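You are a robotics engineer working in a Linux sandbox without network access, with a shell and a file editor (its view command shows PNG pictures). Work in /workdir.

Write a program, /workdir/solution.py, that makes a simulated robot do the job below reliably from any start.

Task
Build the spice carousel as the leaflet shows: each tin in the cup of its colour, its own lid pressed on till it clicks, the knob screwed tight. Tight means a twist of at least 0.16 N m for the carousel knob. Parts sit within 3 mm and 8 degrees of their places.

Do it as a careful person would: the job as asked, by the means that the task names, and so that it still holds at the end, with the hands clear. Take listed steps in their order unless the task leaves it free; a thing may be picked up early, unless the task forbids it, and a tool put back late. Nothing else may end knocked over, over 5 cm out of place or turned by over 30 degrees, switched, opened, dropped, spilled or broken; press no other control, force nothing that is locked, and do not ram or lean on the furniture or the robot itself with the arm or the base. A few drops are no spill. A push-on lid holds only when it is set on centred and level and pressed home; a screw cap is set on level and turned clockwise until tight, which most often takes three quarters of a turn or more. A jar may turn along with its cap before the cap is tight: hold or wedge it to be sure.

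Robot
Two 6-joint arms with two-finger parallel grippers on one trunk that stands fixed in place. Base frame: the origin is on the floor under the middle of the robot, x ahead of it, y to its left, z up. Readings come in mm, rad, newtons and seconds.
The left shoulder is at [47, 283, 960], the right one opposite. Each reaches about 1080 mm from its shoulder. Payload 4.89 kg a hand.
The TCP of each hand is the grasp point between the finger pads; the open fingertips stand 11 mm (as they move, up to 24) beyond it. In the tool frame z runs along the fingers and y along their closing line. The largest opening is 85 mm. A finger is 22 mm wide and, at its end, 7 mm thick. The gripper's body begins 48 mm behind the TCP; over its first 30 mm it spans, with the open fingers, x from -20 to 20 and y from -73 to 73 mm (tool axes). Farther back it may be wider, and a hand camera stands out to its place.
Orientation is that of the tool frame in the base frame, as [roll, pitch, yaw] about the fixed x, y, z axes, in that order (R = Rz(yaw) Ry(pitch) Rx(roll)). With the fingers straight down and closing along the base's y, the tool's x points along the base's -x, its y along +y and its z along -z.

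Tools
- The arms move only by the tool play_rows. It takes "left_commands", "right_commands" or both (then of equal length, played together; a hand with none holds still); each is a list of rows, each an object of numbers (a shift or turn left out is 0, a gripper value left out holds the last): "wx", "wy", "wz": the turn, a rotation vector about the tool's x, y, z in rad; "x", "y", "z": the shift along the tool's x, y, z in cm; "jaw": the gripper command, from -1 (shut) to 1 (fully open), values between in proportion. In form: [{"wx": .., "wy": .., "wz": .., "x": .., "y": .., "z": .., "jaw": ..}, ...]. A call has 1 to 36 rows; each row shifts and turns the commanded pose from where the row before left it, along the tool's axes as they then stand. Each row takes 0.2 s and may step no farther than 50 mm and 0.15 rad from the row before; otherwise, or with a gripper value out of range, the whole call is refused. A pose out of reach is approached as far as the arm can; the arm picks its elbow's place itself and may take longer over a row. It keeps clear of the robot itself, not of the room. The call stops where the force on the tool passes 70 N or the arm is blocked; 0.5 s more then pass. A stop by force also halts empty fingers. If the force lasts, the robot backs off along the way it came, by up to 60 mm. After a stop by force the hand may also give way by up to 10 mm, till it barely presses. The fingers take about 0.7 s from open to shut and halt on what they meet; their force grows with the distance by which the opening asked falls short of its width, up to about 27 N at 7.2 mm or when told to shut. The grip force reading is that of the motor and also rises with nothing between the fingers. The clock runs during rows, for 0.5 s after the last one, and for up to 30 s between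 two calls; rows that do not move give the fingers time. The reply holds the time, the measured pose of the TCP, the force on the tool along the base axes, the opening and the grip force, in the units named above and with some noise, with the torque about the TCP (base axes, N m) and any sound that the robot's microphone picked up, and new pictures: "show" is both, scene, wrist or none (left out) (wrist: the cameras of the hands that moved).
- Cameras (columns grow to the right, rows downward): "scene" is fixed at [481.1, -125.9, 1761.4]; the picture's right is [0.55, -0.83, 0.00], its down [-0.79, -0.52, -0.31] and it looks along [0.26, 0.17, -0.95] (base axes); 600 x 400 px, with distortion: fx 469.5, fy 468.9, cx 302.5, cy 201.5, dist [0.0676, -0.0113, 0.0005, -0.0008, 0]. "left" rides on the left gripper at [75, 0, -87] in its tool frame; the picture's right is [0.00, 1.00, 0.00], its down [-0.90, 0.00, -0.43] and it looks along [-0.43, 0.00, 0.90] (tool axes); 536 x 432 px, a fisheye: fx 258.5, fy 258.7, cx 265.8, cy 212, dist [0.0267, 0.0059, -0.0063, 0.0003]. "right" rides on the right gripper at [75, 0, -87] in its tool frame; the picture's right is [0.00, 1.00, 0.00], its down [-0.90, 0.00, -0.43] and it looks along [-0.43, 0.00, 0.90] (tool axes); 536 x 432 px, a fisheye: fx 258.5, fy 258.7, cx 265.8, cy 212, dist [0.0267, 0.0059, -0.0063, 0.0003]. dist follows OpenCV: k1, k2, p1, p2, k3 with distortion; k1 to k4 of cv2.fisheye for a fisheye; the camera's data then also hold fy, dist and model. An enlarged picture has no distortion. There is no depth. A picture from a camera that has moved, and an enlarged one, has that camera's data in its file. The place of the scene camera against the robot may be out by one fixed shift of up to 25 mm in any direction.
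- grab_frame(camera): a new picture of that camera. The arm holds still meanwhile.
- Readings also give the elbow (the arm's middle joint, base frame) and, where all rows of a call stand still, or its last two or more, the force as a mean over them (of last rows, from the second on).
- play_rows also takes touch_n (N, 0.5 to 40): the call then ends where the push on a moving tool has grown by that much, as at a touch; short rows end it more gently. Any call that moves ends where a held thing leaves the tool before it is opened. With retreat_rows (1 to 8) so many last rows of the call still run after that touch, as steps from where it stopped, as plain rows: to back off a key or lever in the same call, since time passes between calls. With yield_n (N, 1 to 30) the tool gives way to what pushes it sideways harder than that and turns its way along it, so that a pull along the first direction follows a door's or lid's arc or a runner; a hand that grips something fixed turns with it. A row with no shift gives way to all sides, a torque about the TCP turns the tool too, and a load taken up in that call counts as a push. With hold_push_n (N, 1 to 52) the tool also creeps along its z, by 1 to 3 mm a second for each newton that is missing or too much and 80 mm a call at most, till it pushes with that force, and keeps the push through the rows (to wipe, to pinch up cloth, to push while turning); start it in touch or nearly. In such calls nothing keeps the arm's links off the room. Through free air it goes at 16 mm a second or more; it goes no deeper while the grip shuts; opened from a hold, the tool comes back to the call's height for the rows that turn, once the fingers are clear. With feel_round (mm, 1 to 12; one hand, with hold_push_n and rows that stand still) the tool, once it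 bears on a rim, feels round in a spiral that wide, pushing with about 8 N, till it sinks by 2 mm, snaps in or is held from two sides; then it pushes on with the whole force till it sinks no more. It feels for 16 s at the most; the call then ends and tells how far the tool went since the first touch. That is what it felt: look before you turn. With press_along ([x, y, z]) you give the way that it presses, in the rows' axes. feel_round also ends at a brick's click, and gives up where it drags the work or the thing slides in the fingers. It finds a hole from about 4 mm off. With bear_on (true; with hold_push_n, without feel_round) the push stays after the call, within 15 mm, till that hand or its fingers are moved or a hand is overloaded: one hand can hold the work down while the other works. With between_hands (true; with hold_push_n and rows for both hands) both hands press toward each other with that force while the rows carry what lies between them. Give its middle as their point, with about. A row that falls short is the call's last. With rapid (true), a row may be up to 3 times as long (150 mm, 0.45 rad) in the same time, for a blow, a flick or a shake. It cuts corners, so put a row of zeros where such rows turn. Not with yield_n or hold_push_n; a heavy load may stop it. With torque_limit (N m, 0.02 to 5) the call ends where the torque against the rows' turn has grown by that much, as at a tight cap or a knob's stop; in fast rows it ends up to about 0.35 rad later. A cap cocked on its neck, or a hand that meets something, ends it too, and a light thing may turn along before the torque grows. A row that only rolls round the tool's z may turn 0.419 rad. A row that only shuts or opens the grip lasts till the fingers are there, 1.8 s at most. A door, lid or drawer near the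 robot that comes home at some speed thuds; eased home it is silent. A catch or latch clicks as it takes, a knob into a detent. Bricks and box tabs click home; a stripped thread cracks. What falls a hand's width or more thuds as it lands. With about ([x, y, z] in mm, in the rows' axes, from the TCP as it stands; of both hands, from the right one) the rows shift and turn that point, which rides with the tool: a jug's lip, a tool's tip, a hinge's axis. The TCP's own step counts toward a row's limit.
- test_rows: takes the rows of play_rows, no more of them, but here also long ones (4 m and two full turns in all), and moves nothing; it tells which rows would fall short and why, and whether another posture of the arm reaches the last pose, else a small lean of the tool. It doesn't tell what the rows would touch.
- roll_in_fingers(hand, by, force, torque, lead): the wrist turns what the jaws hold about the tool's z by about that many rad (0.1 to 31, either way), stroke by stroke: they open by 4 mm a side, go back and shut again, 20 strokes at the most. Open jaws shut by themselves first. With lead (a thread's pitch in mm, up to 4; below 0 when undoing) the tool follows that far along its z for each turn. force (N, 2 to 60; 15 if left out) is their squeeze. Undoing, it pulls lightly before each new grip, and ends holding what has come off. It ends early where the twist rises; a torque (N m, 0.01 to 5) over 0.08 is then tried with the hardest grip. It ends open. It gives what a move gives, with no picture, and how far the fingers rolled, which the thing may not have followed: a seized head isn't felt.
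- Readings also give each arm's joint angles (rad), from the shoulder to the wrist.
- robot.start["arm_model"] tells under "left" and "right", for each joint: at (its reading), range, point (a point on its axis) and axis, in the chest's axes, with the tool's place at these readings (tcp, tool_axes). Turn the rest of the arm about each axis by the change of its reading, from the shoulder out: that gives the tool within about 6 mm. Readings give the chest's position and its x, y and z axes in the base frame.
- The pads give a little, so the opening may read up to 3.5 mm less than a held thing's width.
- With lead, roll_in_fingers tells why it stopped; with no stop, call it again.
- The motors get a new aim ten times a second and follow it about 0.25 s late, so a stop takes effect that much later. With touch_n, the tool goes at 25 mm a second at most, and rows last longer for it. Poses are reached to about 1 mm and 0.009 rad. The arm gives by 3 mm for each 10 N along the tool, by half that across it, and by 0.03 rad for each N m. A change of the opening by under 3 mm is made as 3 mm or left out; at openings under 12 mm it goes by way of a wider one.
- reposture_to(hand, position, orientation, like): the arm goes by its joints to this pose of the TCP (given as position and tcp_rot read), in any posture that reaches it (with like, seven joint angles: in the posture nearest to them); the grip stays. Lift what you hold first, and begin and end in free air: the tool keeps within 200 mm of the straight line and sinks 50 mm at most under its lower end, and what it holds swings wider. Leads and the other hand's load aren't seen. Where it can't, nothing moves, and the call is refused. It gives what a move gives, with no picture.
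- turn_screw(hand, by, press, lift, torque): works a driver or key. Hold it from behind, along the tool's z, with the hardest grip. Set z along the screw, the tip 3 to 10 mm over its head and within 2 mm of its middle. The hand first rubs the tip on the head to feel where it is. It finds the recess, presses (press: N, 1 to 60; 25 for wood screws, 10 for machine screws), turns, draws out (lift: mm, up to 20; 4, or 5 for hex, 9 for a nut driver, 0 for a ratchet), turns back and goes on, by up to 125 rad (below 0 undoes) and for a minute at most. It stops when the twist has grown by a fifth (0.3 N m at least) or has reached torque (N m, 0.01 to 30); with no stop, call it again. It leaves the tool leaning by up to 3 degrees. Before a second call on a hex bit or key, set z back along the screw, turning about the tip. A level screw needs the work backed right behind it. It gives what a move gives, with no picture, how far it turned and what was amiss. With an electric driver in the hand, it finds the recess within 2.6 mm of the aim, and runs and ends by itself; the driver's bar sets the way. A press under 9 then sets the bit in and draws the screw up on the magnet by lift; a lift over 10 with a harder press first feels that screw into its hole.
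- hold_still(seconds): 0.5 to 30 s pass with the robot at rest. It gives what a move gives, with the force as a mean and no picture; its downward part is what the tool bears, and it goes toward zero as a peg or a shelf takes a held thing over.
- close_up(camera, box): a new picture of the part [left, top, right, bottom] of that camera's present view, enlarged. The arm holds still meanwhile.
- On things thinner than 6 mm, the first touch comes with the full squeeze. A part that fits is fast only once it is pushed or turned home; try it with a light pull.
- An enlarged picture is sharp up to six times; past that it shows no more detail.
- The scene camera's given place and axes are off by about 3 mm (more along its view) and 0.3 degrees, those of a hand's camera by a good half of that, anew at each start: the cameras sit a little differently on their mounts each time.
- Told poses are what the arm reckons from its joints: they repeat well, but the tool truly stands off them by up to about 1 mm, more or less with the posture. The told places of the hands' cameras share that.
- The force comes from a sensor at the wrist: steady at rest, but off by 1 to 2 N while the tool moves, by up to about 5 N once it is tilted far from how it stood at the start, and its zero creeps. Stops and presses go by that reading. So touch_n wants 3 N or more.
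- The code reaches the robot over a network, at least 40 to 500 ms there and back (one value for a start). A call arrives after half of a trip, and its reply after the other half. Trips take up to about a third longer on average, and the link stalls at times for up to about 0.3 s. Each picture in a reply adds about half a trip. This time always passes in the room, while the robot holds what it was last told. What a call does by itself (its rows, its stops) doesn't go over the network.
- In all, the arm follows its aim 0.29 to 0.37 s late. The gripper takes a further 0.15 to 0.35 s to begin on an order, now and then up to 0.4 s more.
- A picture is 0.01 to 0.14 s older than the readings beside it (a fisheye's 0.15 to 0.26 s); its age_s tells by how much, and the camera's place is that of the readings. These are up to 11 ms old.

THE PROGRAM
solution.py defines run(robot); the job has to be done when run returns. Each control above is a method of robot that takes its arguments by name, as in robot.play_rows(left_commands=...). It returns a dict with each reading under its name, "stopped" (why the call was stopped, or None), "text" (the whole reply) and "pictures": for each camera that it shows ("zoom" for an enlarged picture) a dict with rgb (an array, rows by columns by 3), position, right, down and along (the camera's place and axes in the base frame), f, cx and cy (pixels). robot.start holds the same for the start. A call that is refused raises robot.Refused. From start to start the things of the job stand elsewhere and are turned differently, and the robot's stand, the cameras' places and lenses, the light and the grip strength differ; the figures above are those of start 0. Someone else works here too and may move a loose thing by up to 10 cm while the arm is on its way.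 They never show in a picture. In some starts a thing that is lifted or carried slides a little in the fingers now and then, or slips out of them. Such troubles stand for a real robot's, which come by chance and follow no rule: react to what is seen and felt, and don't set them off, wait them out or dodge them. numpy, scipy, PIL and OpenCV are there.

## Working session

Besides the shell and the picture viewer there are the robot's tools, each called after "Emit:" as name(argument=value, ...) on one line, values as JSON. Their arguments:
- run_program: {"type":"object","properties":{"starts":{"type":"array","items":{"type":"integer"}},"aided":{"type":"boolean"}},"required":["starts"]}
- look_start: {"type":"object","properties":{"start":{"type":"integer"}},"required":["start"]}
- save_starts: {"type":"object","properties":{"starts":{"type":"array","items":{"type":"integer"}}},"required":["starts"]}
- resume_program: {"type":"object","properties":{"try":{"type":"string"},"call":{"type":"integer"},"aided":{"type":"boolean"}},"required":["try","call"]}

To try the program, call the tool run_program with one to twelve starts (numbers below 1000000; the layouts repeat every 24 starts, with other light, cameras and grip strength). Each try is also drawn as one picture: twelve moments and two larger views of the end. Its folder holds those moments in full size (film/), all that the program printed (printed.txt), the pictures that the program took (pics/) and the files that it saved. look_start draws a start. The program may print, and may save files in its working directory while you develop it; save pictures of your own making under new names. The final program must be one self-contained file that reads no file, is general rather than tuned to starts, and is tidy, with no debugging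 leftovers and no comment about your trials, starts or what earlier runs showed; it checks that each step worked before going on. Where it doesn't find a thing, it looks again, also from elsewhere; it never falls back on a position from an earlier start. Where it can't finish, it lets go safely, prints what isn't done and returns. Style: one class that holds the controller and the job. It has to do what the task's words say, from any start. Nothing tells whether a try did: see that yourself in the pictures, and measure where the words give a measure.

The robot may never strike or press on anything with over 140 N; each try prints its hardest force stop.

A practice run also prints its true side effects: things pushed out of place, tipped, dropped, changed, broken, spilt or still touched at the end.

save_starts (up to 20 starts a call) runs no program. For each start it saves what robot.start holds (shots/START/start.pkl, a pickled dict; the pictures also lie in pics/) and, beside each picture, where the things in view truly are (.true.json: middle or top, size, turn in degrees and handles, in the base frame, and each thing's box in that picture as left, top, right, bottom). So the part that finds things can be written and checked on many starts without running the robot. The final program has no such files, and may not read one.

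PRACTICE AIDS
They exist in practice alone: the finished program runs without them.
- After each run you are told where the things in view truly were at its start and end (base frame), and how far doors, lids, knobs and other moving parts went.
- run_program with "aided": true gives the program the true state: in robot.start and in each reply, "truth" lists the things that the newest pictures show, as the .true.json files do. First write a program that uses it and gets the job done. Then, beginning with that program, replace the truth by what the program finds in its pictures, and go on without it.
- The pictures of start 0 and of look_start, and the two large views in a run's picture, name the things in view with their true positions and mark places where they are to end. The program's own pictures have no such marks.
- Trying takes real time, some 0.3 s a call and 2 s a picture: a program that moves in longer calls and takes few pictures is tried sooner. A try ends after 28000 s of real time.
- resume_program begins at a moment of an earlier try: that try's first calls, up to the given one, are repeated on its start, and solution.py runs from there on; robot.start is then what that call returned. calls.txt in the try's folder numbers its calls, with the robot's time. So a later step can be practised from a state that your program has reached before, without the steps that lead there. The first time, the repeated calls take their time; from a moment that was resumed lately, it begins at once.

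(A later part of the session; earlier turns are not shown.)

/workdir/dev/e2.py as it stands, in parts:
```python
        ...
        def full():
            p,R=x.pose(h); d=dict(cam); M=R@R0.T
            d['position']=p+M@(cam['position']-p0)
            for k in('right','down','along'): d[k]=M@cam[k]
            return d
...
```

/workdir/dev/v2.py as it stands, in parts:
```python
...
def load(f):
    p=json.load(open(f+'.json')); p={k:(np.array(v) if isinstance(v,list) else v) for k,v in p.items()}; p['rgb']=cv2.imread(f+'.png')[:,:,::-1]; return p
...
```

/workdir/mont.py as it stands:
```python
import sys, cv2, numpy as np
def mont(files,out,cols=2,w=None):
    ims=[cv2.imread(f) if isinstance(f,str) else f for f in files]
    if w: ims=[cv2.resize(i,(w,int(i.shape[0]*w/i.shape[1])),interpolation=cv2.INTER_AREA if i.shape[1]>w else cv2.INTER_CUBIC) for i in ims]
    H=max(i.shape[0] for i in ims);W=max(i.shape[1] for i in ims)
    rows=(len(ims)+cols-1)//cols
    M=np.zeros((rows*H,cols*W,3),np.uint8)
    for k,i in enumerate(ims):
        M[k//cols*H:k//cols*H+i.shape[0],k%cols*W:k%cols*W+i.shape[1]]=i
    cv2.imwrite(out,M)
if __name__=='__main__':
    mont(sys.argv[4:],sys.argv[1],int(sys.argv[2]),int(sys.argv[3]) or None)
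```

View /workdir/pics/m1.png

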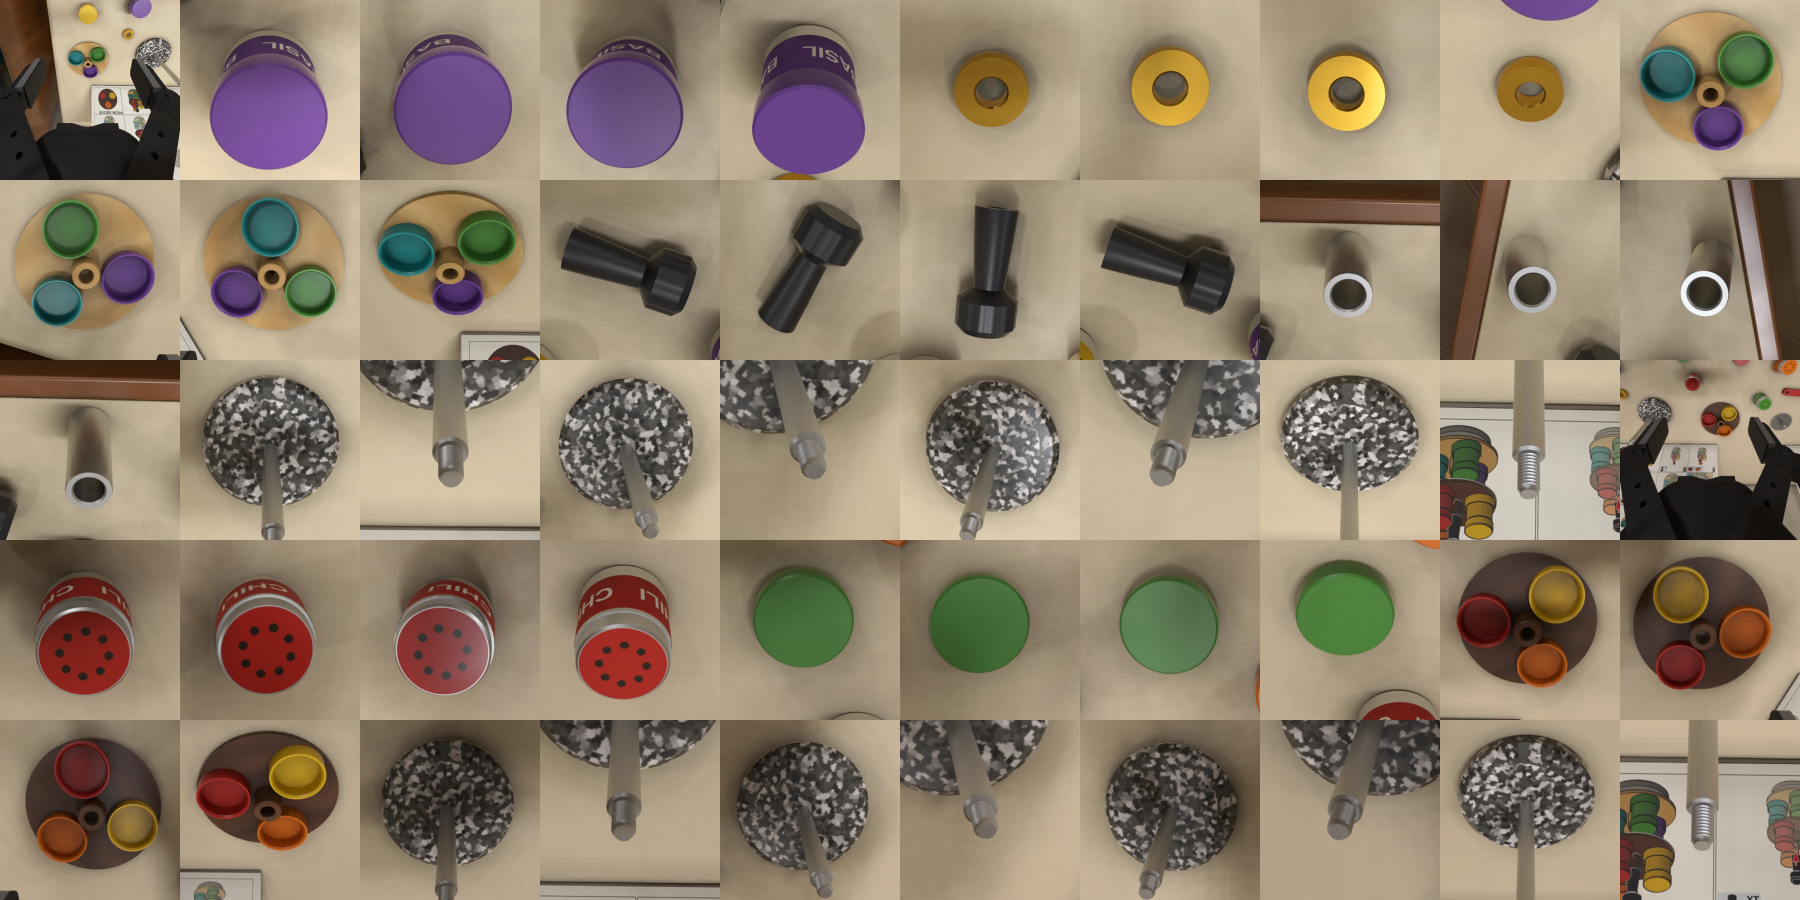

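```bash
cd /workdir; cat > dev/fit0.py <<'EOF'
"""offline bundle adjustment of profiles and camera offsets"""
import numpy as np, cv2, pickle, sys
from scipy.spatial.transform import Rotation as Rot
from scipy.ndimage import map_coordinates
from types import SimpleNamespace as NS
np.set_printoptions(precision=2, suppress=True, linewidth=200)
def rv(v): return Rot.from_rotvec(v).as_matrix()
PROF={
'foot':[(0,0),(56,0),(56,12),(50,18),(6,18),(6,136.5),(4,138),(4,151),(3.2,152),(0,152)],
'washer':[(6.5,0),(16,0),(16,9),(7.3,9),(6.5,8.2)],
'spacer':[(6.5,0),(10,0),(10,50),(7.3,50),(6.5,49.2)],
'tin':[(0,0),(21.5,0),(21.5,7),(21.5,36),(21.5,39),(20.5,40),(20.5,47),(19,48),(0,48)],
'lid':[(0,0),(23.5,0),(23.5,11.8),(22.3,13),(0,13)],
'closed':[(0,0),(21.5,0),(21.5,7),(21.5,39),(23.5,39),(23.5,50.8),(22.3,52),(0,52)],
'deck':[(6.5,0),(69,0),(69,5),(13,5),(13,29),(12,30),(7.3,30),(6.5,29.2)],
'cup':[(0,5),(25.3,5),(25.3,19),(23.8,19),(22.5,17.5),(22.5,6),(0,6)],
'knob':[(0,0),(10,0),(7.5,42),(16,47),(16,60),(12,64),(0,64)],
}
def view(p,dt=np.zeros(3),dw=np.zeros(3)):
    R=p['tcp'][1]; A=np.array([p['right'],p['down'],p['along']])
    return NS(o=p['position']+R@dt,A=A@rv(R@dw).T,f=p['f'],c=np.array([p['cx'],p['cy']]),rgb=p['rgb'])
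def proj(v,P):
    c=(P-v.o)@v.A.T; return v.c+v.f*c[...,:2]/c[...,2:]
_m={}
def inside(prof,r,z):
    key=tuple(map(tuple,np.round(prof,1)))
    if key not in _m:
        m=np.zeros((800,400),np.uint8); cv2.fillPoly(m,[np.round((np.array(prof)+[0,1])*5).astype(np.int32)],1)
        _m[key]=cv2.erode(m,np.ones((3,3),np.uint8))
    return _m[key][np.clip(np.round((z+1)*5),0,799).astype(int),np.clip(np.round(r*5),0,399).astype(int)]>0
def contour(shape,eye):
    """returns rows: lathe, vertex a, vertex b, blend, angle"""
    out=[]
    for li,(off,k) in enumerate(shape):
        pr=np.array(PROF[k]); e=eye-off
        for i,(r,z) in enumerate(pr):
            if r>0:
                for a in np.linspace(0,2*np.pi,int(np.clip(r*4,24,150)),endpoint=False): out.append((li,i,i,0,a))
            if i+1<len(pr):
                r1,z1=pr[i+1]
                if z1-z>4:
                    c=(r+(r1-r)/(z1-z)*(e[2]-z))/np.hypot(*e[:2])
                    if abs(c)<.97:
                        for s in(-1,1):
                            for t in np.linspace(.1,.9,int(min((z1-z)/2,20))): out.append((li,i,i+1,t,np.arctan2(e[1],e[0])+s*np.arccos(c)))
    return np.array(out)
def points(shape,C,prof=None):
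    prof=prof or PROF
    P=np.zeros((len(C),3));T=P.copy()
    for li,(off,k) in enumerate(shape):
        m=C[:,0]==li; c=C[m]; pr=np.array(prof[k],float); a=pr[c[:,1].astype(int)]; b=pr[c[:,2].astype(int)]; rz=a+(b-a)*c[:,3:4]
        cs,sn=np.cos(c[:,4]),np.sin(c[:,4])
        P[m]=off+np.c_[rz[:,0]*cs,rz[:,0]*sn,rz[:,1]]
        d=b-a; T[m]=np.where((c[:,1]==c[:,2])[:,None],np.c_[-sn,cs,0*cs],np.c_[d[:,0]*cs,d[:,0]*sn,d[:,1]])
    return P,T/np.linalg.norm(T,axis=1)[:,None]
def visible(shape,P,eye):
    d=eye-P; d/=np.linalg.norm(d,axis=1)[:,None]
    Q=P[:,None]+d[:,None]*np.geomspace(.5,170,70)[None,:,None]
    h=np.zeros(len(P),bool)
    for off,k in shape:
        q=Q-off; h|=inside(PROF[k],np.hypot(q[...,0],q[...,1]),q[...,2]).any(1)
    return ~h
def grads(rgb,s):
    g=cv2.GaussianBlur(rgb.astype(np.float32),(0,0),s)
    return cv2.Sobel(g,-1,1,0)/8*s,cv2.Sobel(g,-1,0,1)/8*s
def strength(G,uv,n):
    u=uv.astype(np.float32)
    gx,gy=[cv2.remap(g,u[...,0],u[...,1],cv2.INTER_LINEAR) for g in G]
    return np.linalg.norm(gx*n[:,None,0:1]+gy*n[:,None,1:2],axis=-1)
def normals(v,P,T):
    uv=proj(v,P); t=proj(v,P+.1*T)-uv; t/=np.linalg.norm(t,axis=1)[:,None]+1e-9
    return uv,np.c_[-t[:,1],t[:,0]]
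def match(G,uv,n,reach):
    d=np.arange(-reach-.5,reach+.6,.5); s=strength(G,uv[:,None]+n[:,None]*d[None,:,None],n)
    pk=(s[:,1:-1]>=s[:,:-2])&(s[:,1:-1]>s[:,2:]); sc=pk*s[:,1:-1]*np.exp(-(d[1:-1]/reach)**2)
    j=sc.argmax(1)+1; i=np.arange(len(s)); a,b,c=s[i,j-1],s[i,j],s[i,j+1]
    return d[j]+.25*(a-c)/np.minimum(a-2*b+c,-1e-6), np.where(sc.max(1)>0,b,0)
def deck(): return [(np.zeros(3),'deck')]+[(np.array([42*np.cos(a),42*np.sin(a),0]),'cup') for a in np.radians([0,120,240])]
def one(k): return [(np.zeros(3),k)]
def coarse(v,shape,pos,R,rng,G,yaws=(0,)):
    best=None
    for yaw in yaws:
        Ry=rv([0,0,np.radians(yaw)])@R
        e=Ry.T@(v.o-pos); C=contour(shape,e); P,T=points(shape,C); m=visible(shape,P,e); P=P[m]@Ry.T+pos; T=T[m]@Ry.T
        uv,n=normals(v,P,T); g=np.arange(-rng,rng+.1,.5); D=np.array([(a,b,0) for a in g for b in g])
        s=strength(G,proj(v,P[:,None]+D[None]),n); sc=(s/(s+6)).mean(0)
        if best is None or sc.max()>best[0]: best=(sc.max(),pos+D[sc.argmax()],Ry)
    return best
def draw(v,shape,pos,R,scale=1):
    e=R.T@(v.o-pos); C=contour(shape,e); P,T=points(shape,C); m=visible(shape,P,e)
    im=cv2.resize(v.rgb[:,:,::-1].copy(),None,fx=scale,fy=scale,interpolation=cv2.INTER_CUBIC)
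    for u in proj(v,P[m]@R.T+pos):
        x,y=np.round((u+.5)*scale-.5).astype(int)
        if 0<=x<im.shape[1]-1 and 0<=y<im.shape[0]-1: im[y:y+2,x:x+2]=(255,255,0)
    return im
EOF
cat > dev/fit1.py <<'EOF'
import sys; sys.path[:0]=['dev','.']
from fit0 import *
from mont import mont
from scipy.optimize import least_squares
pics=pickle.load(open('runs/005_start0/pics.pkl','rb'))
SH={'basil tin':one('closed'),'thrust washer':one('washer'),'herb deck':deck(),'spice deck':deck(),'carousel knob':one('knob'),'spacer tube':one('spacer'),'carousel foot':one('foot'),'chili tin':one('tin'),'green tin lid':one('lid')}
cal={'left':np.zeros(6),'right':np.zeros(6)}
# per-view coarse
obs=[]
for i,p in enumerate(pics):
    if p['name']=='fingers': continue
    v=view(p); G=grads(p['rgb'],2.0); pos=p['true'].astype(float); R=np.eye(3); yaws=(0,)
    if 'deck' in p['name']: yaws=range(0,120,3)
    if 'knob' in p['name']:
        R=rv([0,np.radians(83),0]); pos=np.array([628,-140,754.]); 
        best=None
        for y in range(0,360,6):
            Ry=rv([0,0,np.radians(y)])@R; b=coarse(v,SH[p['name']],pos-Ry[:,2]*32,Ry,6,G)
            if best is None or b[0]>best[0]: best=b
        b=best
    else: b=coarse(v,SH[p['name']],pos,R,6,G,yaws)
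    print(i,p['name'],round(b[0],2),b[1]-pos,np.degrees(np.arctan2(b[2][1,0],b[2][0,0])).round())
    obs.append((i,b[1],b[2]))
pickle.dump(obs,open('dev/obs.pkl','wb'))
EOF
time python3 dev/fit1.py
```

```text
1 basil tin 0.57 [-1.  0.  0.] 0.0
2 basil tin 0.56 [-1.   1.5  0. ] 0.0
3 basil tin 0.59 [ 0.5 -0.5  0. ] 0.0
4 basil tin 0.58 [ 1.  -0.5  0. ] 0.0
5 thrust washer 0.68 [-0.5  0.5  0. ] 0.0
6 thrust washer 0.75 [-0.5  1.5  0. ] 0.0
7 thrust washer 0.79 [0.5 0.  0. ] 0.0
8 thrust washer 0.71 [0.5 0.  0. ] 0.0
9 herb deck 0.68 [-1.5  0.   0. ] 9.0
10 herb deck 0.69 [-1.5  2.   0. ] 9.0
11 herb deck 0.69 [0. 0. 0.] 9.0
12 herb deck 0.69 [0. 0. 0.] 9.0
13 carousel knob 0.53 [-11.31 -30.71  -3.9 ] 72.0
14 carousel knob 0.54 [-11.31 -28.71  -3.9 ] 72.0
15 carousel knob 0.62 [ -9.81 -31.21  -3.9 ] 72.0
16 carousel knob 0.55 [ -9.31 -31.21  -3.9 ] 72.0
17 spacer tube 0.7 [-1.  -0.5  0. ] 0.0
18 spacer tube 0.66 [-1.  1.  0.] 0.0
19 spacer tube 0.8 [ 0.  -0.5  0. ] 0.0
20 spacer tube 0.69 [0. 0. 0.] 0.0
21 carousel foot 0.58 [-1.5  0.5  0. ] 0.0
22 carousel foot 0.3 [0.5 0.5 0. ] 0.0
23 carousel foot 0.64 [-1.5  2.   0. ] 0.0
24 carousel foot 0.26 [-0.5  0.5  0. ] 0.0
25 carousel foot 0.65 [ 0.  -0.5  0. ] 0.0
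26 carousel foot 0.3 [1. 1. 0.] 0.0
27 carousel foot 0.59 [-0.5  0.   0. ] 0.0
28 carousel foot 0.15 [3. 0. 0.] 0.0
30 chili tin 0.62 [-0.5 -2.5  0. ] 0.0
31 chili tin 0.68 [-3.5  0.5  0. ] 0.0
32 chili tin 0.67 [ 3.  -0.5  0. ] 0.0
33 chili tin 0.66 [-1. -3.  0.] 0.0
34 green tin lid 0.64 [-1.  -2.5  0. ] 0.0
35 green tin lid 0.64 [-4.   0.5  0. ] 0.0
36 green tin lid 0.67 [ 2.5 -0.5  0. ] 0.0
37 green tin lid 0.71 [-1.5 -3.   0. ] 0.0
38 spice deck 0.69 [-1.  -2.5  0. ] 21.0
39 spice deck 0.71 [-3.5  0.5  0. ] 21.0
40 spice deck 0.7 [ 2.5 -1.   0. ] 21.0
41 spice deck 0.73 [-1.5 -3.   0. ] 21.0
42 carousel foot 0.51 [-0.5 -2.   0. ] 0.0
43 carousel foot 0.28 [-1. -2.  0.] 0.0
44 carousel foot 0.58 [-3.  0.  0.] 0.0
45 carousel foot 0.24 [-3.5  1.   0. ] 0.0
46 carousel foot 0.58 [ 3. -1.  0.] 0.0
47 carousel foot 0.26 [ 2.5 -1.   0. ] 0.0
48 carousel foot 0.57 [-1.5 -3.   0. ] 0.0
49 carousel foot 0.13 [-3.  -2.5  0. ] 0.0
real	0m38.098s
user	0m38.724s
sys	0m2.302s
```

```bash
cd /workdir; cat > dev/fit2.py <<'EOF'
import sys; sys.path[:0]=['dev','.']
import fit0
from fit0 import *
from mont import mont
pics=pickle.load(open('runs/005_start0/pics.pkl','rb')); obs=pickle.load(open('dev/obs.pkl','rb'))
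KIND={'basil tin':'closed','thrust washer':'washer','herb deck':'deck','spice deck':'deck','carousel knob':'knob','spacer tube':'spacer','carousel foot':'foot','chili tin':'tin','green tin lid':'lid'}
P={}; S={}
def add(k,v,s): P[k]=np.array(v,float); S[k]=np.broadcast_to(np.array(s,float),P[k].shape).copy()
add('left',[-.5,3,0,0,0,0],[3,3,3,.003,.003,.003]); add('right',[-.7,-.5,0,0,0,0],[3,3,3,.003,.003,.003]); add('cupR',[42],1)
for k,pr in PROF.items():
    s=np.full((len(pr),2),.5); pr=np.array(pr,float); s[pr==0]=1e-4; s[pr[:,1]==pr[:,1].max(),1]=.5 if k=='cup' else .05
    add(k,pr,s)
R0={}
for i,pos,R in obs:
    p=pics[i]; k=(p['name'],p['hand'])
    if k not in P:
        kn='knob' in k[0]
        add(k,list(pos+p['tcp'][1]@P[p['hand']][:3])+[0,0],[3,3,2 if kn else .2,.05,.05 if kn else 1e-5]); R0[k]=R
P0={k:v.copy() for k,v in P.items()}
def shape(k): return one(k) if k!='deck' else [(np.zeros(3),'deck')]+[(P['cupR'][0]*np.array([np.cos(a),np.sin(a),0]),'cup') for a in np.radians([0,120,240])]
def state(p):
    k=(p['name'],p['hand']); c=P[p['hand']]
    return view(p,c[:3],c[3:]),shape(KIND[p['name']]),P[k][:3],rv([0,0,P[k][3]])@R0[k]@rv([0,P[k][4],0])
keys=list(P); ofs=np.cumsum([0]+[P[k].size for k in keys]); O=dict(zip(keys,ofs)); N=ofs[-1]
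GG={i:grads(pics[i]['rgb'],1.2) for i,_,_ in obs}
for it,reach in enumerate([1.2,1.0,.8,.6,.5,.4,.4]):
    H=np.diag(np.concatenate([1/S[k].ravel()**2 for k in keys])); g=np.concatenate([((P0[k]-P[k])/S[k]**2).ravel() for k in keys]); st=[]
    for k in PROF: PROF[k]=[tuple(x) for x in P[k]]
    for i,_,_ in obs:
        p=pics[i]; v,sh,pos,R=state(p); e=R.T@(v.o-pos); C=contour(sh,e); Q,T=points(sh,C); m=visible(sh,Q,e)
        uv,n=normals(v,Q@R.T+pos,T@R.T); m&=(uv>8).all(1)&(uv<528).all(1); C=C[m];uv=uv[m];n=n[m]
        mm=np.linalg.norm(e)/v.f
        d,s=match(GG[i],uv,n,max(2,round(reach/mm))); w=s**2/(s**2+25)/(1+(d*mm/reach*2.5)**2)/(.3/mm)**2
        cols=[];J=[]
        for k in [p['hand'],(p['name'],p['hand'])]+sorted({x for _,x in sh})+(['cupR'] if len(sh)>1 else []):
            for j in range(P[k].size):
                f=P[k].reshape(-1); f[j]+=1e-4; v2,sh2,pos2,R2=state(p); Q2,_=points(sh2,C,P); f[j]-=1e-4
                J.append(((proj(v2,Q2@R2.T+pos2)-uv)*n).sum(1)/1e-4); cols.append(O[k]+j)
        J=np.array(J).T; H[np.ix_(cols,cols)]+=J.T@(J*w[:,None]); g[cols]+=J.T@(w*d); st.append(np.sqrt((w*(d*mm)**2).sum()/w.sum()))
    x=np.linalg.solve(H,g)
    for k in keys: P[k]+=x[O[k]:O[k]+P[k].size].reshape(P[k].shape)
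    print(it,np.mean(st))
for k in keys: print(k,P[k].round(2).tolist() if k in PROF else P[k]*([1,1,1,57.3,57.3,57.3][:P[k].size]))
for k in PROF: PROF[k]=[tuple(x) for x in P[k]]
pickle.dump(P,open('dev/ba.pkl','wb'))
mont([draw(*state(pics[i])) for i in (4,8,12,16,20,27,28,33,37)],'pics/m1.png',3)
EOF
time python3 dev/fit2.py
```

```text
0 0.4233538373448014
1 0.34836833112076965
2 0.28527027314425535
3 0.22743133349006958
4 0.20271683274526028
5 0.16964828487346126
6 0.16808599553972045
left [ 0.12  2.26  0.1  -0.2  -0.17 -0.09]
right [-0.79 -0.15  1.43  0.04 -0.11  0.05]
cupR [41.82]
foot [[-0.0, -0.0], [55.48, -0.0], [55.58, 12.42], [49.74, 18.55], [6.08, 18.56], [6.02, 136.18], [3.95, 137.77], [3.96, 150.6], [3.33, 151.94], [0.0, 151.98]]
washer [[7.04, 0.0], [15.53, 0.0], [15.94, 9.02], [7.37, 9.01], [6.59, 8.7]]
spacer [[6.5, 0.0], [9.9, -0.0], [9.84, 50.0], [7.33, 50.0], [6.68, 49.56]]
tin [[0.0, 0.0], [21.06, 0.0], [21.42, 9.1], [21.46, 35.99], [21.49, 38.58], [20.38, 38.65], [20.26, 46.15], [18.83, 47.86], [0.0, 48.0]]
lid [[0.0, 0.0], [22.98, 0.0], [23.52, 11.66], [22.62, 13.04], [0.0, 13.0]]
closed [[0.0, 0.0], [21.12, -0.0], [21.26, 7.64], [21.28, 39.0], [23.36, 39.04], [23.76, 51.42], [22.64, 52.01], [0.0, 52.0]]
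deck [[6.24, -0.0], [68.26, -0.0], [68.78, 5.73], [12.83, 5.38], [12.87, 29.28], [12.55, 30.01], [7.06, 30.01], [6.9, 29.78]]
cup [[0.0, 5.0], [25.02, 5.12], [25.31, 19.74], [23.74, 19.61], [22.55, 17.46], [22.68, 5.47], [0.0, 6.0]]
knob [[0.0, 0.0], [9.93, -0.0], [7.19, 41.65], [15.63, 46.55], [15.76, 60.34], [12.28, 64.06], [0.0, 64.0]]
('basil tin', 'right') [680.7 -73.5 740.    0.    0. ]
('thrust washer', 'right') [767.2 -80.  740.    0.    0. ]
('herb deck', 'right') [ 863.2  -204.5   740.      0.19    0.  ]
('carousel knob', 'right') [ 617.38 -171.21  750.1     0.11   -0.49]
('spacer tube', 'right') [586.7  -72.   739.99   0.     0.  ]
('carousel foot', 'right') [835.2   11.99 740.    -0.    -0.  ]
('chili tin', 'left') [721.  154.5 740.    0.   -0. ]
('green tin lid', 'left') [644.5  126.5  740.01   0.     0.  ]
('spice deck', 'left') [866.5  238.5  740.    -0.66   0.  ]
('carousel foot', 'left') [836.  13. 740.   0.   0.]
real	0m5.834s
user	0m8.637s
sys	0m0.671s
```

View /workdir/pics/m1.png

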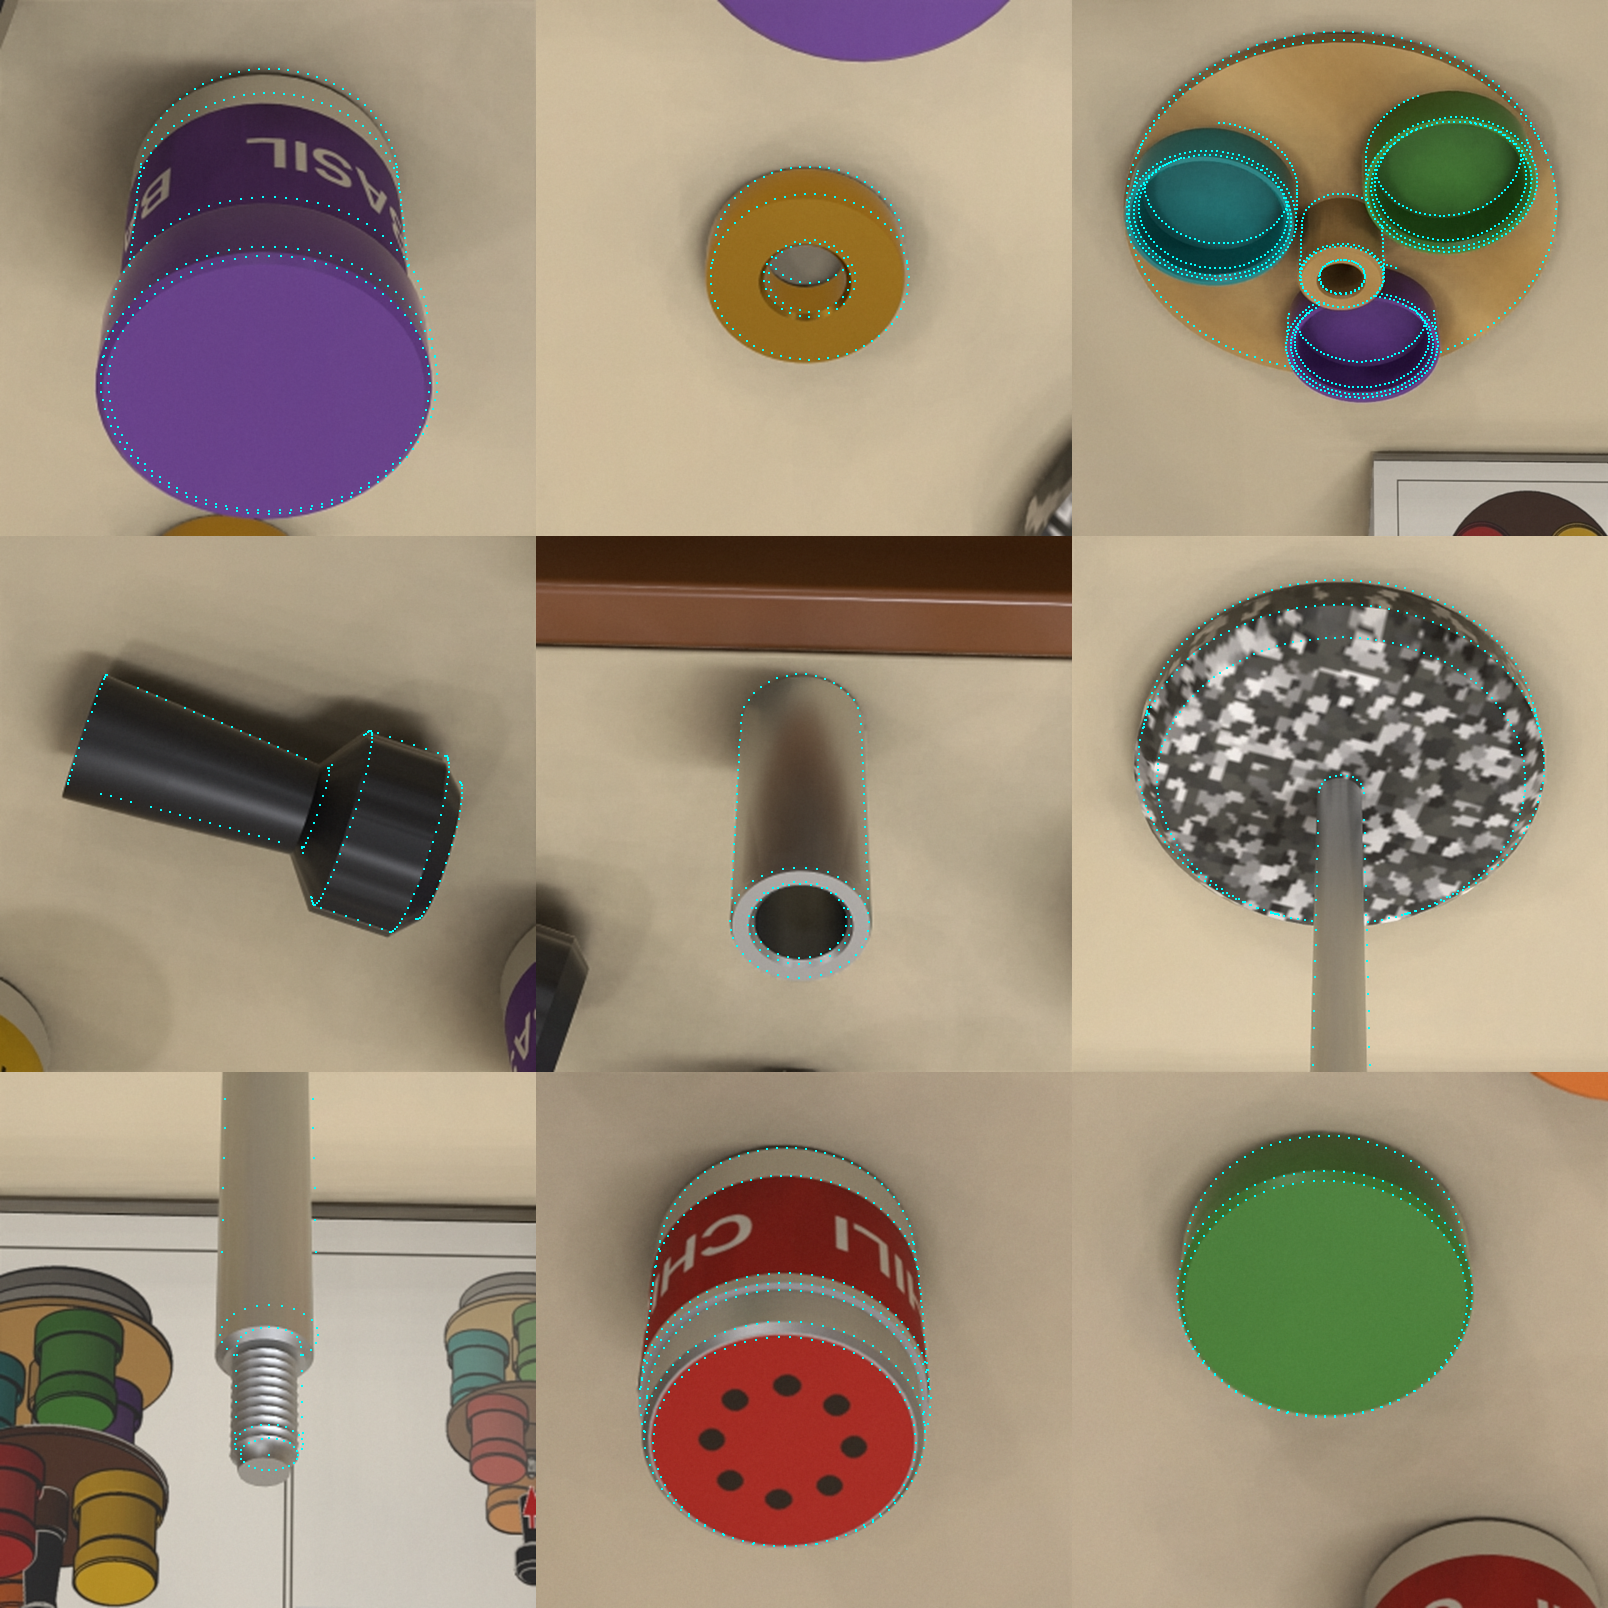

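```bash
cd /workdir; cat > dev/fit3.py <<'EOF'
import sys; sys.path[:0]=['dev','.']
from fit0 import *
pics=pickle.load(open('runs/005_start0/pics.pkl','rb')); obs=pickle.load(open('dev/obs.pkl','rb')); B=pickle.load(open('dev/ba.pkl','rb'))
KIND={'basil tin':'closed','thrust washer':'washer','herb deck':'deck','spice deck':'deck','carousel knob':'knob','spacer tube':'spacer','carousel foot':'foot','chili tin':'tin','green tin lid':'lid'}
PROF['cup']=[(0,5.5),(25.3,5.5),(25.3,20),(23.8,20),(22.5,18),(22.5,5.6),(0,5.6)]
PROF['tin'][2]=PROF['closed'][2]=(21.5,9)
for i,pos,R in obs:
    p=pics[i]; k=KIND[p['name']]; sh=deck() if k=='deck' else one(k); v=view(p); G=grads(p['rgb'],1.2)
    if k=='foot' and p['f']>1500: continue
    best=None
    ray=(pos+[0,0,np.array(PROF[k])[:,1].max()*.7*(k!='foot')]-v.o); ray/=-ray[2]
    for dz in (-4,-2,0,2,4):
        q=pos-ray*dz
        for reach in (1,.8,.6,.5,.4,.4):
            e=R.T@(v.o-q); C=contour(sh,e); Q,T=points(sh,C); m=visible(sh,Q,e); Q=Q[m]@R.T+q; T=T[m]@R.T
            uv,n=normals(v,Q,T); mm=np.linalg.norm(e)/v.f
            d,s=match(G,uv,n,max(2,round(reach/mm))); w=s**2/(s**2+25)/(1+(d*mm/reach*2.5)**2)
            J=np.array([((proj(v,Q+a*1e-3)-uv)*n).sum(1)/1e-3 for a in np.eye(3)]).T
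            q=q+np.linalg.solve(J.T@(J*w[:,None])+1e-3*np.eye(3),J.T@(w*d))
        if best is None or w.mean()>best[0]: best=(w.mean(),q)
    print(i,p['name'],round(best[0],2),best[1]-p['true'],'cam',(v.o-p['true']).round(),p['age_s'])
EOF
time python3 dev/fit3.py
```

```text
1 basil tin 0.52 [-2.48 -0.08  4.11] cam [-106.    0.  279.] 0.196
2 basil tin 0.63 [-1.64  2.52  4.82] cam [-33.  74. 278.] 0.19
3 basil tin 0.66 [-0.13 -1.45  4.67] cam [-32. -74. 277.] 0.188
4 basil tin 0.51 [-2.32 -0.69  4.02] cam [-187.   -1.  277.] 0.182
5 thrust washer 0.52 [-0.51  0.37  0.15] cam [-105.   -0.  278.] 0.183
6 thrust washer 0.58 [-0.53  0.96 -1.55] cam [-33.  74. 278.] 0.201
7 thrust washer 0.59 [ 0.77  0.23 -1.03] cam [-34. -74. 278.] 0.208
8 thrust washer 0.5 [ 0.49 -0.13 -0.04] cam [-185.   -0.  279.] 0.212
9 herb deck 0.27 [-3.12 -0.44  3.41] cam [-106.   -2.  276.] 0.184
10 herb deck 0.23 [-2.3  3.5  4.2] cam [-56.  70. 279.] 0.18
11 herb deck 0.26 [-0.99 -1.29  3.16] cam [-56. -71. 278.] 0.19
12 herb deck 0.2 [-4.02 -0.05  4.82] cam [-220.   -1.  264.] 0.209
13 carousel knob 0.42 [-13.09 -30.78  19.96] cam [-106.    2.  284.] 0.18
14 carousel knob 0.42 [-12.37 -27.76  21.75] cam [-34.  73. 283.] 0.196
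15 carousel knob 0.39 [-10.04 -31.72  18.96] cam [-34. -75. 284.] 0.193
16 carousel knob 0.44 [-12.61 -31.01  19.68] cam [-186.    0.  284.] 0.201
17 spacer tube 0.51 [-2.32 -0.32  3.04] cam [-106.   -1.  278.] 0.204
18 spacer tube 0.42 [-1.57  1.87  2.98] cam [-34.  73. 278.] 0.209
19 spacer tube 0.56 [-0.36 -1.24  3.34] cam [-34. -74. 278.] 0.189
20 spacer tube 0.57 [-3.25 -0.24  4.  ] cam [-186.   -1.  277.] 0.204
21 carousel foot 0.4 [-2.02  0.48  3.45] cam [-105.   -2.  297.] 0.187
23 carousel foot 0.4 [-1.74  2.57  3.36] cam [-57.  70. 299.] 0.211
25 carousel foot 0.42 [-0.24 -0.97  3.09] cam [-57. -70. 299.] 0.2
27 carousel foot 0.39 [-2.23  0.09  2.76] cam [-220.   -2.  284.] 0.184
30 chili tin 0.6 [ 0.02 -2.67 -1.96] cam [-105.    0.  278.] 0.204
31 chili tin 0.57 [-3.35  0.23 -1.95] cam [-33.  75. 276.] 0.226
32 chili tin 0.63 [ 3.32 -0.16 -2.23] cam [-33. -74. 276.] 0.22
33 chili tin 0.55 [ 0.83 -3.09 -2.57] cam [-185.    0.  277.] 0.228
34 green tin lid 0.57 [-0.97 -2.49 -0.  ] cam [-104.   -0.  276.] 0.212
35 green tin lid 0.54 [-4.14  0.6  -0.52] cam [-33.  75. 275.] 0.214
36 green tin lid 0.68 [ 2.66 -0.3  -0.14] cam [-33. -73. 275.] 0.207
37 green tin lid 0.59 [-1.62 -2.78  0.05] cam [-185.    0.  277.] 0.212
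38 spice deck 0.23 [-0.35 -2.58 -1.23] cam [-106.    1.  275.] 0.222
39 spice deck 0.26 [-3.25 -0.06 -1.71] cam [-56.  71. 276.] 0.221
40 spice deck 0.23 [ 3.1  -0.66 -1.66] cam [-55. -71. 276.] 0.218
41 spice deck 0.28 [ 0.23 -3.06 -2.24] cam [-220.    1.  261.] 0.213
42 carousel foot 0.28 [ 0.31 -2.18 -2.27] cam [-105.    0.  296.] 0.21
44 carousel foot 0.3 [-2.85 -0.32 -2.07] cam [-55.  71. 297.] 0.217
46 carousel foot 0.31 [ 3.38 -0.52 -1.64] cam [-55. -70. 297.] 0.229
48 carousel foot 0.36 [ 0.07 -2.83 -1.97] cam [-220.    0.  281.] 0.226
real	0m6.977s
user	0m6.956s
sys	0m0.216s
```

```bash
cd /workdir; python3 - <<'EOF'
s=open('dev/fit2.py').read()
s=s.replace("add('left',[-.5,3,0,0,0,0]","add('left',[0,2.3,-2,-.002,0,0]").replace("add('right',[-.7,-.5,0,0,0,0]","add('right',[-2,-.3,3.5,0,0,0]")
s=s.replace("P={}; S={}","PROF['cup']=[(0,5.5),(25.3,5.5),(25.3,20),(23.8,20),(22.5,18),(22.5,5.6),(0,5.6)]\nPROF['tin'][2]=PROF['closed'][2]=(21.5,9)\nPROF['washer']=[(6.5,0),(16,0),(16,9),(7.3,9),(6.5,8.2)]\nP={}; S={}")
s=s.replace("list(pos+p['tcp'][1]@P[p['hand']][:3])","list(pos+np.array([1,-.5 if p['hand']=='right' else 2.5,0]))")
s=s.replace("[1.2,1.0,.8,.6,.5,.4,.4]","[1.5,1.5,1.2,1.2,1.0,1,.8,.8,.6,.6,.5,.5,.4,.4,.4,.4]").replace("w=s**2/(s**2+25)/","w=s**2/(s**2+100)/")
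open('dev/fit2.py','w').write(s)
EOF
python3 dev/fit2.py | tail -24
cat > dev/v3.py <<'EOF'
import sys; sys.path[:0]=['dev','.']
from fit0 import *
from mont import mont
pics=pickle.load(open('runs/005_start0/pics.pkl','rb')); B=pickle.load(open('dev/ba.pkl','rb'))
ims=[]
for i in (0,29):
    p=pics[i]; c=B[p['hand']]; v=view(p,c[:3],c[3:]); O,R=p['tcp']; im=(255*(p['rgb'][:,:,::-1]/255.)**.6).astype(np.uint8); s=4
    im=cv2.resize(im,None,fx=s,fy=s,interpolation=cv2.INTER_CUBIC); g=p['gap']/2
    for sg in(-1,1):
        K=[(x,sg*y,z) for x in(-11,11) for y in (g,g+7.5) for z in(11,-26.5)]
        for a in K:
            for b in K:
                if (np.array(a)!=b).sum()==1:
                    for t in np.linspace(0,1,12):
                        u=(proj(v,O+R@(np.array(a)*t+np.array(b)*(1-t)))+.5)*s-.5; cv2.circle(im,tuple(np.round(u).astype(int)),1,(0,255,255),-1)
    ims+=[im[600:1400,130:700],im[600:1400,1480:2050]]
mont(ims,'pics/m2.png',4,440)
EOF
python3 dev/v3.py
```

```text
14 0.16967390931407036
15 0.1690903733631698
left [ 0.79  2.11 -2.4  -0.32 -0.19  0.21]
right [-2.19  0.61  2.09  0.1   0.16  0.14]
cupR [42.02]
foot [[-0.0, -0.0], [55.73, -0.0], [56.04, 12.22], [50.08, 18.41], [6.01, 18.37], [6.16, 137.01], [3.78, 138.18], [4.01, 150.51], [3.03, 152.03], [0.0, 152.0]]
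washer [[7.08, -0.0], [16.17, -0.0], [15.52, 8.99], [7.16, 8.99], [7.1, 8.49]]
spacer [[6.5, 0.0], [11.11, -0.0], [9.99, 50.0], [7.93, 50.0], [6.91, 48.52]]
tin [[0.0, 0.0], [20.49, 0.0], [21.3, 9.75], [21.59, 36.98], [21.68, 37.55], [21.05, 40.22], [19.36, 47.63], [19.23, 48.01], [0.0, 48.0]]
lid [[0.0, 0.0], [23.47, 0.0], [23.63, 12.57], [23.3, 13.03], [0.0, 13.0]]
closed [[0.0, 0.0], [20.97, 0.0], [21.68, 8.88], [21.2, 39.0], [23.42, 38.7], [23.38, 50.69], [22.93, 51.99], [0.0, 52.0]]
deck [[5.89, -0.0], [68.78, -0.0], [68.93, 6.45], [12.76, 5.82], [12.91, 29.42], [12.88, 29.93], [6.91, 30.0], [6.86, 29.85]]
cup [[0.0, 5.5], [24.9, 5.29], [25.3, 20.48], [24.39, 21.64], [23.11, 17.54], [22.8, 6.01], [0.0, 5.6]]
knob [[0.0, 0.0], [10.91, -0.0], [8.11, 41.18], [16.07, 46.05], [16.11, 60.18], [11.91, 64.04], [0.0, 64.0]]
('basil tin', 'right') [681.  -73.5 740.    0.   -0. ]
('thrust washer', 'right') [767.5 -80.  740.   -0.   -0. ]
('herb deck', 'right') [ 863.5 -204.5  740.     1.2    0. ]
('carousel knob', 'right') [ 617.69 -171.21  750.1    -0.32    0.58]
('spacer tube', 'right') [587. -72. 740.  -0.  -0.]
('carousel foot', 'right') [835.5   12.   740.     0.02  -0.  ]
('chili tin', 'left') [721.5 154.  740.    0.   -0. ]
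('green tin lid', 'left') [645. 126. 740.  -0.  -0.]
('spice deck', 'left') [867.   238.   740.    -1.04  -0.  ]
('carousel foot', 'left') [836.5   12.5  740.    -0.02   0.  ]
```

View /workdir/pics/m2.png

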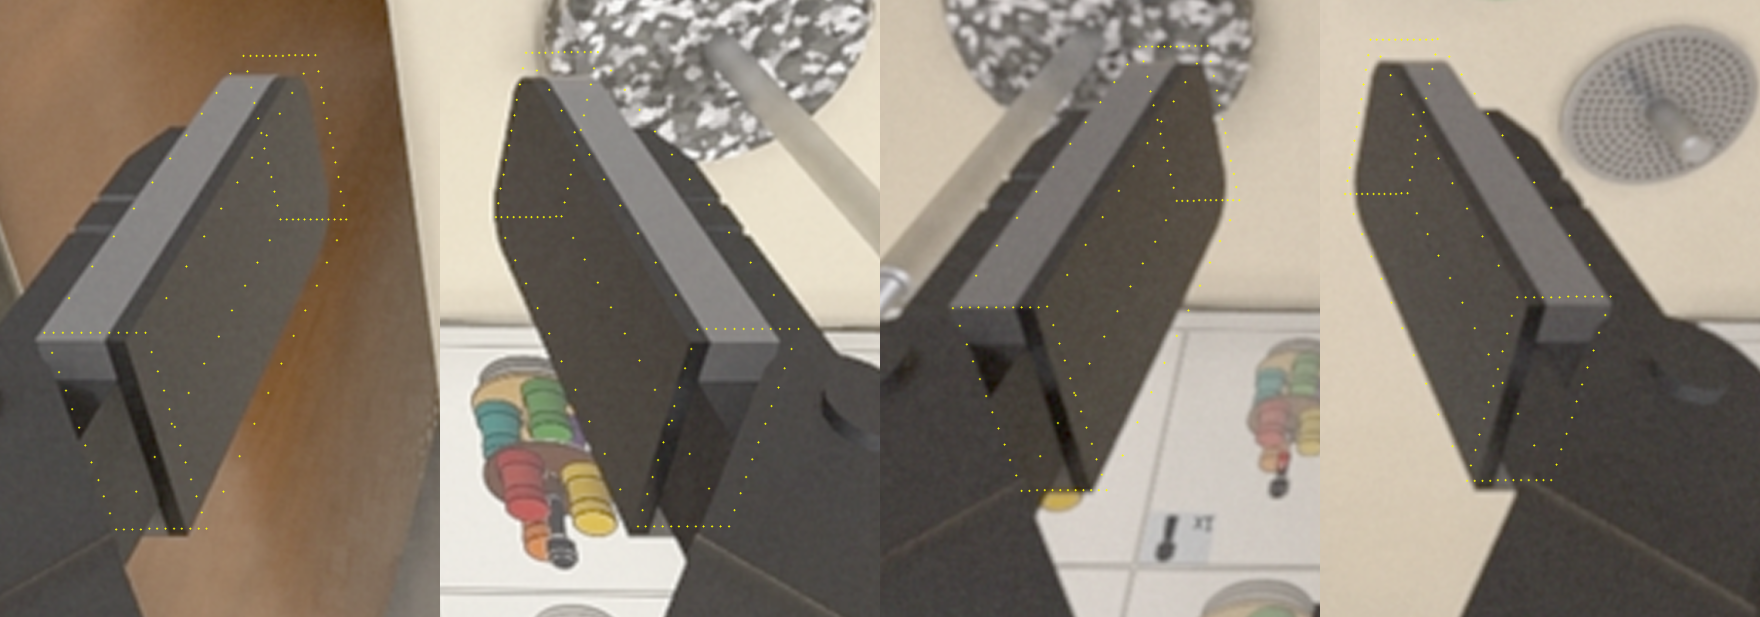

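```bash
cd /workdir; sed -i 's/shape(KIND\[p\[.name.\]\]),P\[k\]\[:3\],/shape(KIND[p["name"]]),P[k][:3].copy(),/' dev/fit2.py; python3 dev/fit2.py | tail -24; python3 dev/v3.py
```

```text
14 0.12658209745905338
15 0.12610238167926138
left [-0.15  2.13 -0.91 -0.21 -0.07 -0.26]
right [-1.76  0.32  3.26 -0.01 -0.02 -0.31]
cupR [41.95]
foot [[-0.0, -0.0], [55.68, -0.0], [55.92, 12.04], [49.95, 18.17], [5.99, 18.0], [6.03, 136.98], [3.93, 138.57], [4.01, 149.91], [3.07, 152.01], [0.0, 152.0]]
washer [[6.87, 0.0], [15.44, -0.0], [15.68, 9.01], [7.35, 9.02], [7.33, 9.11]]
spacer [[6.5, 0.0], [10.14, -0.0], [9.7, 50.01], [7.36, 50.02], [6.83, 48.62]]
tin [[0.0, 0.0], [20.78, 0.0], [21.62, 10.03], [21.48, 36.4], [21.63, 36.9], [20.41, 39.04], [18.9, 48.0], [18.9, 48.01], [0.0, 48.0]]
lid [[0.0, 0.0], [23.2, -0.0], [23.48, 12.77], [23.45, 12.98], [0.0, 13.0]]
closed [[0.0, 0.0], [20.23, -0.0], [21.6, 10.55], [21.72, 39.0], [23.38, 40.06], [23.55, 51.85], [23.54, 51.95], [0.0, 52.0]]
deck [[7.24, 0.0], [68.61, 0.0], [68.89, 6.55], [12.9, 6.03], [12.96, 29.41], [12.97, 29.85], [7.08, 30.04], [7.18, 30.5]]
cup [[0.0, 5.5], [24.66, 5.32], [25.32, 20.51], [23.69, 20.64], [23.23, 16.76], [22.44, 6.47], [0.0, 5.6]]
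knob [[0.0, 0.0], [10.99, 0.0], [7.84, 40.07], [15.87, 46.05], [15.88, 60.03], [11.92, 64.01], [0.0, 64.0]]
('basil tin', 'right') [680.48 -72.25 739.71  -0.    -0.  ]
('thrust washer', 'right') [766.78 -79.   740.57   0.    -0.  ]
('herb deck', 'right') [ 863.5  -202.79  740.05    1.71    0.  ]
('carousel knob', 'right') [ 617.87 -169.96  750.25    0.8    -0.24]
('spacer tube', 'right') [586.16 -70.33 740.44  -0.     0.  ]
('carousel foot', 'right') [835.63  13.32 740.44   0.02  -0.  ]
('chili tin', 'left') [720.95 154.7  740.05   0.     0.  ]
('green tin lid', 'left') [644.33 126.92 739.67  -0.    -0.  ]
('spice deck', 'left') [867.03 238.89 738.99  -0.58  -0.  ]
('carousel foot', 'left') [836.26  13.07 739.4   -0.02  -0.  ]
```

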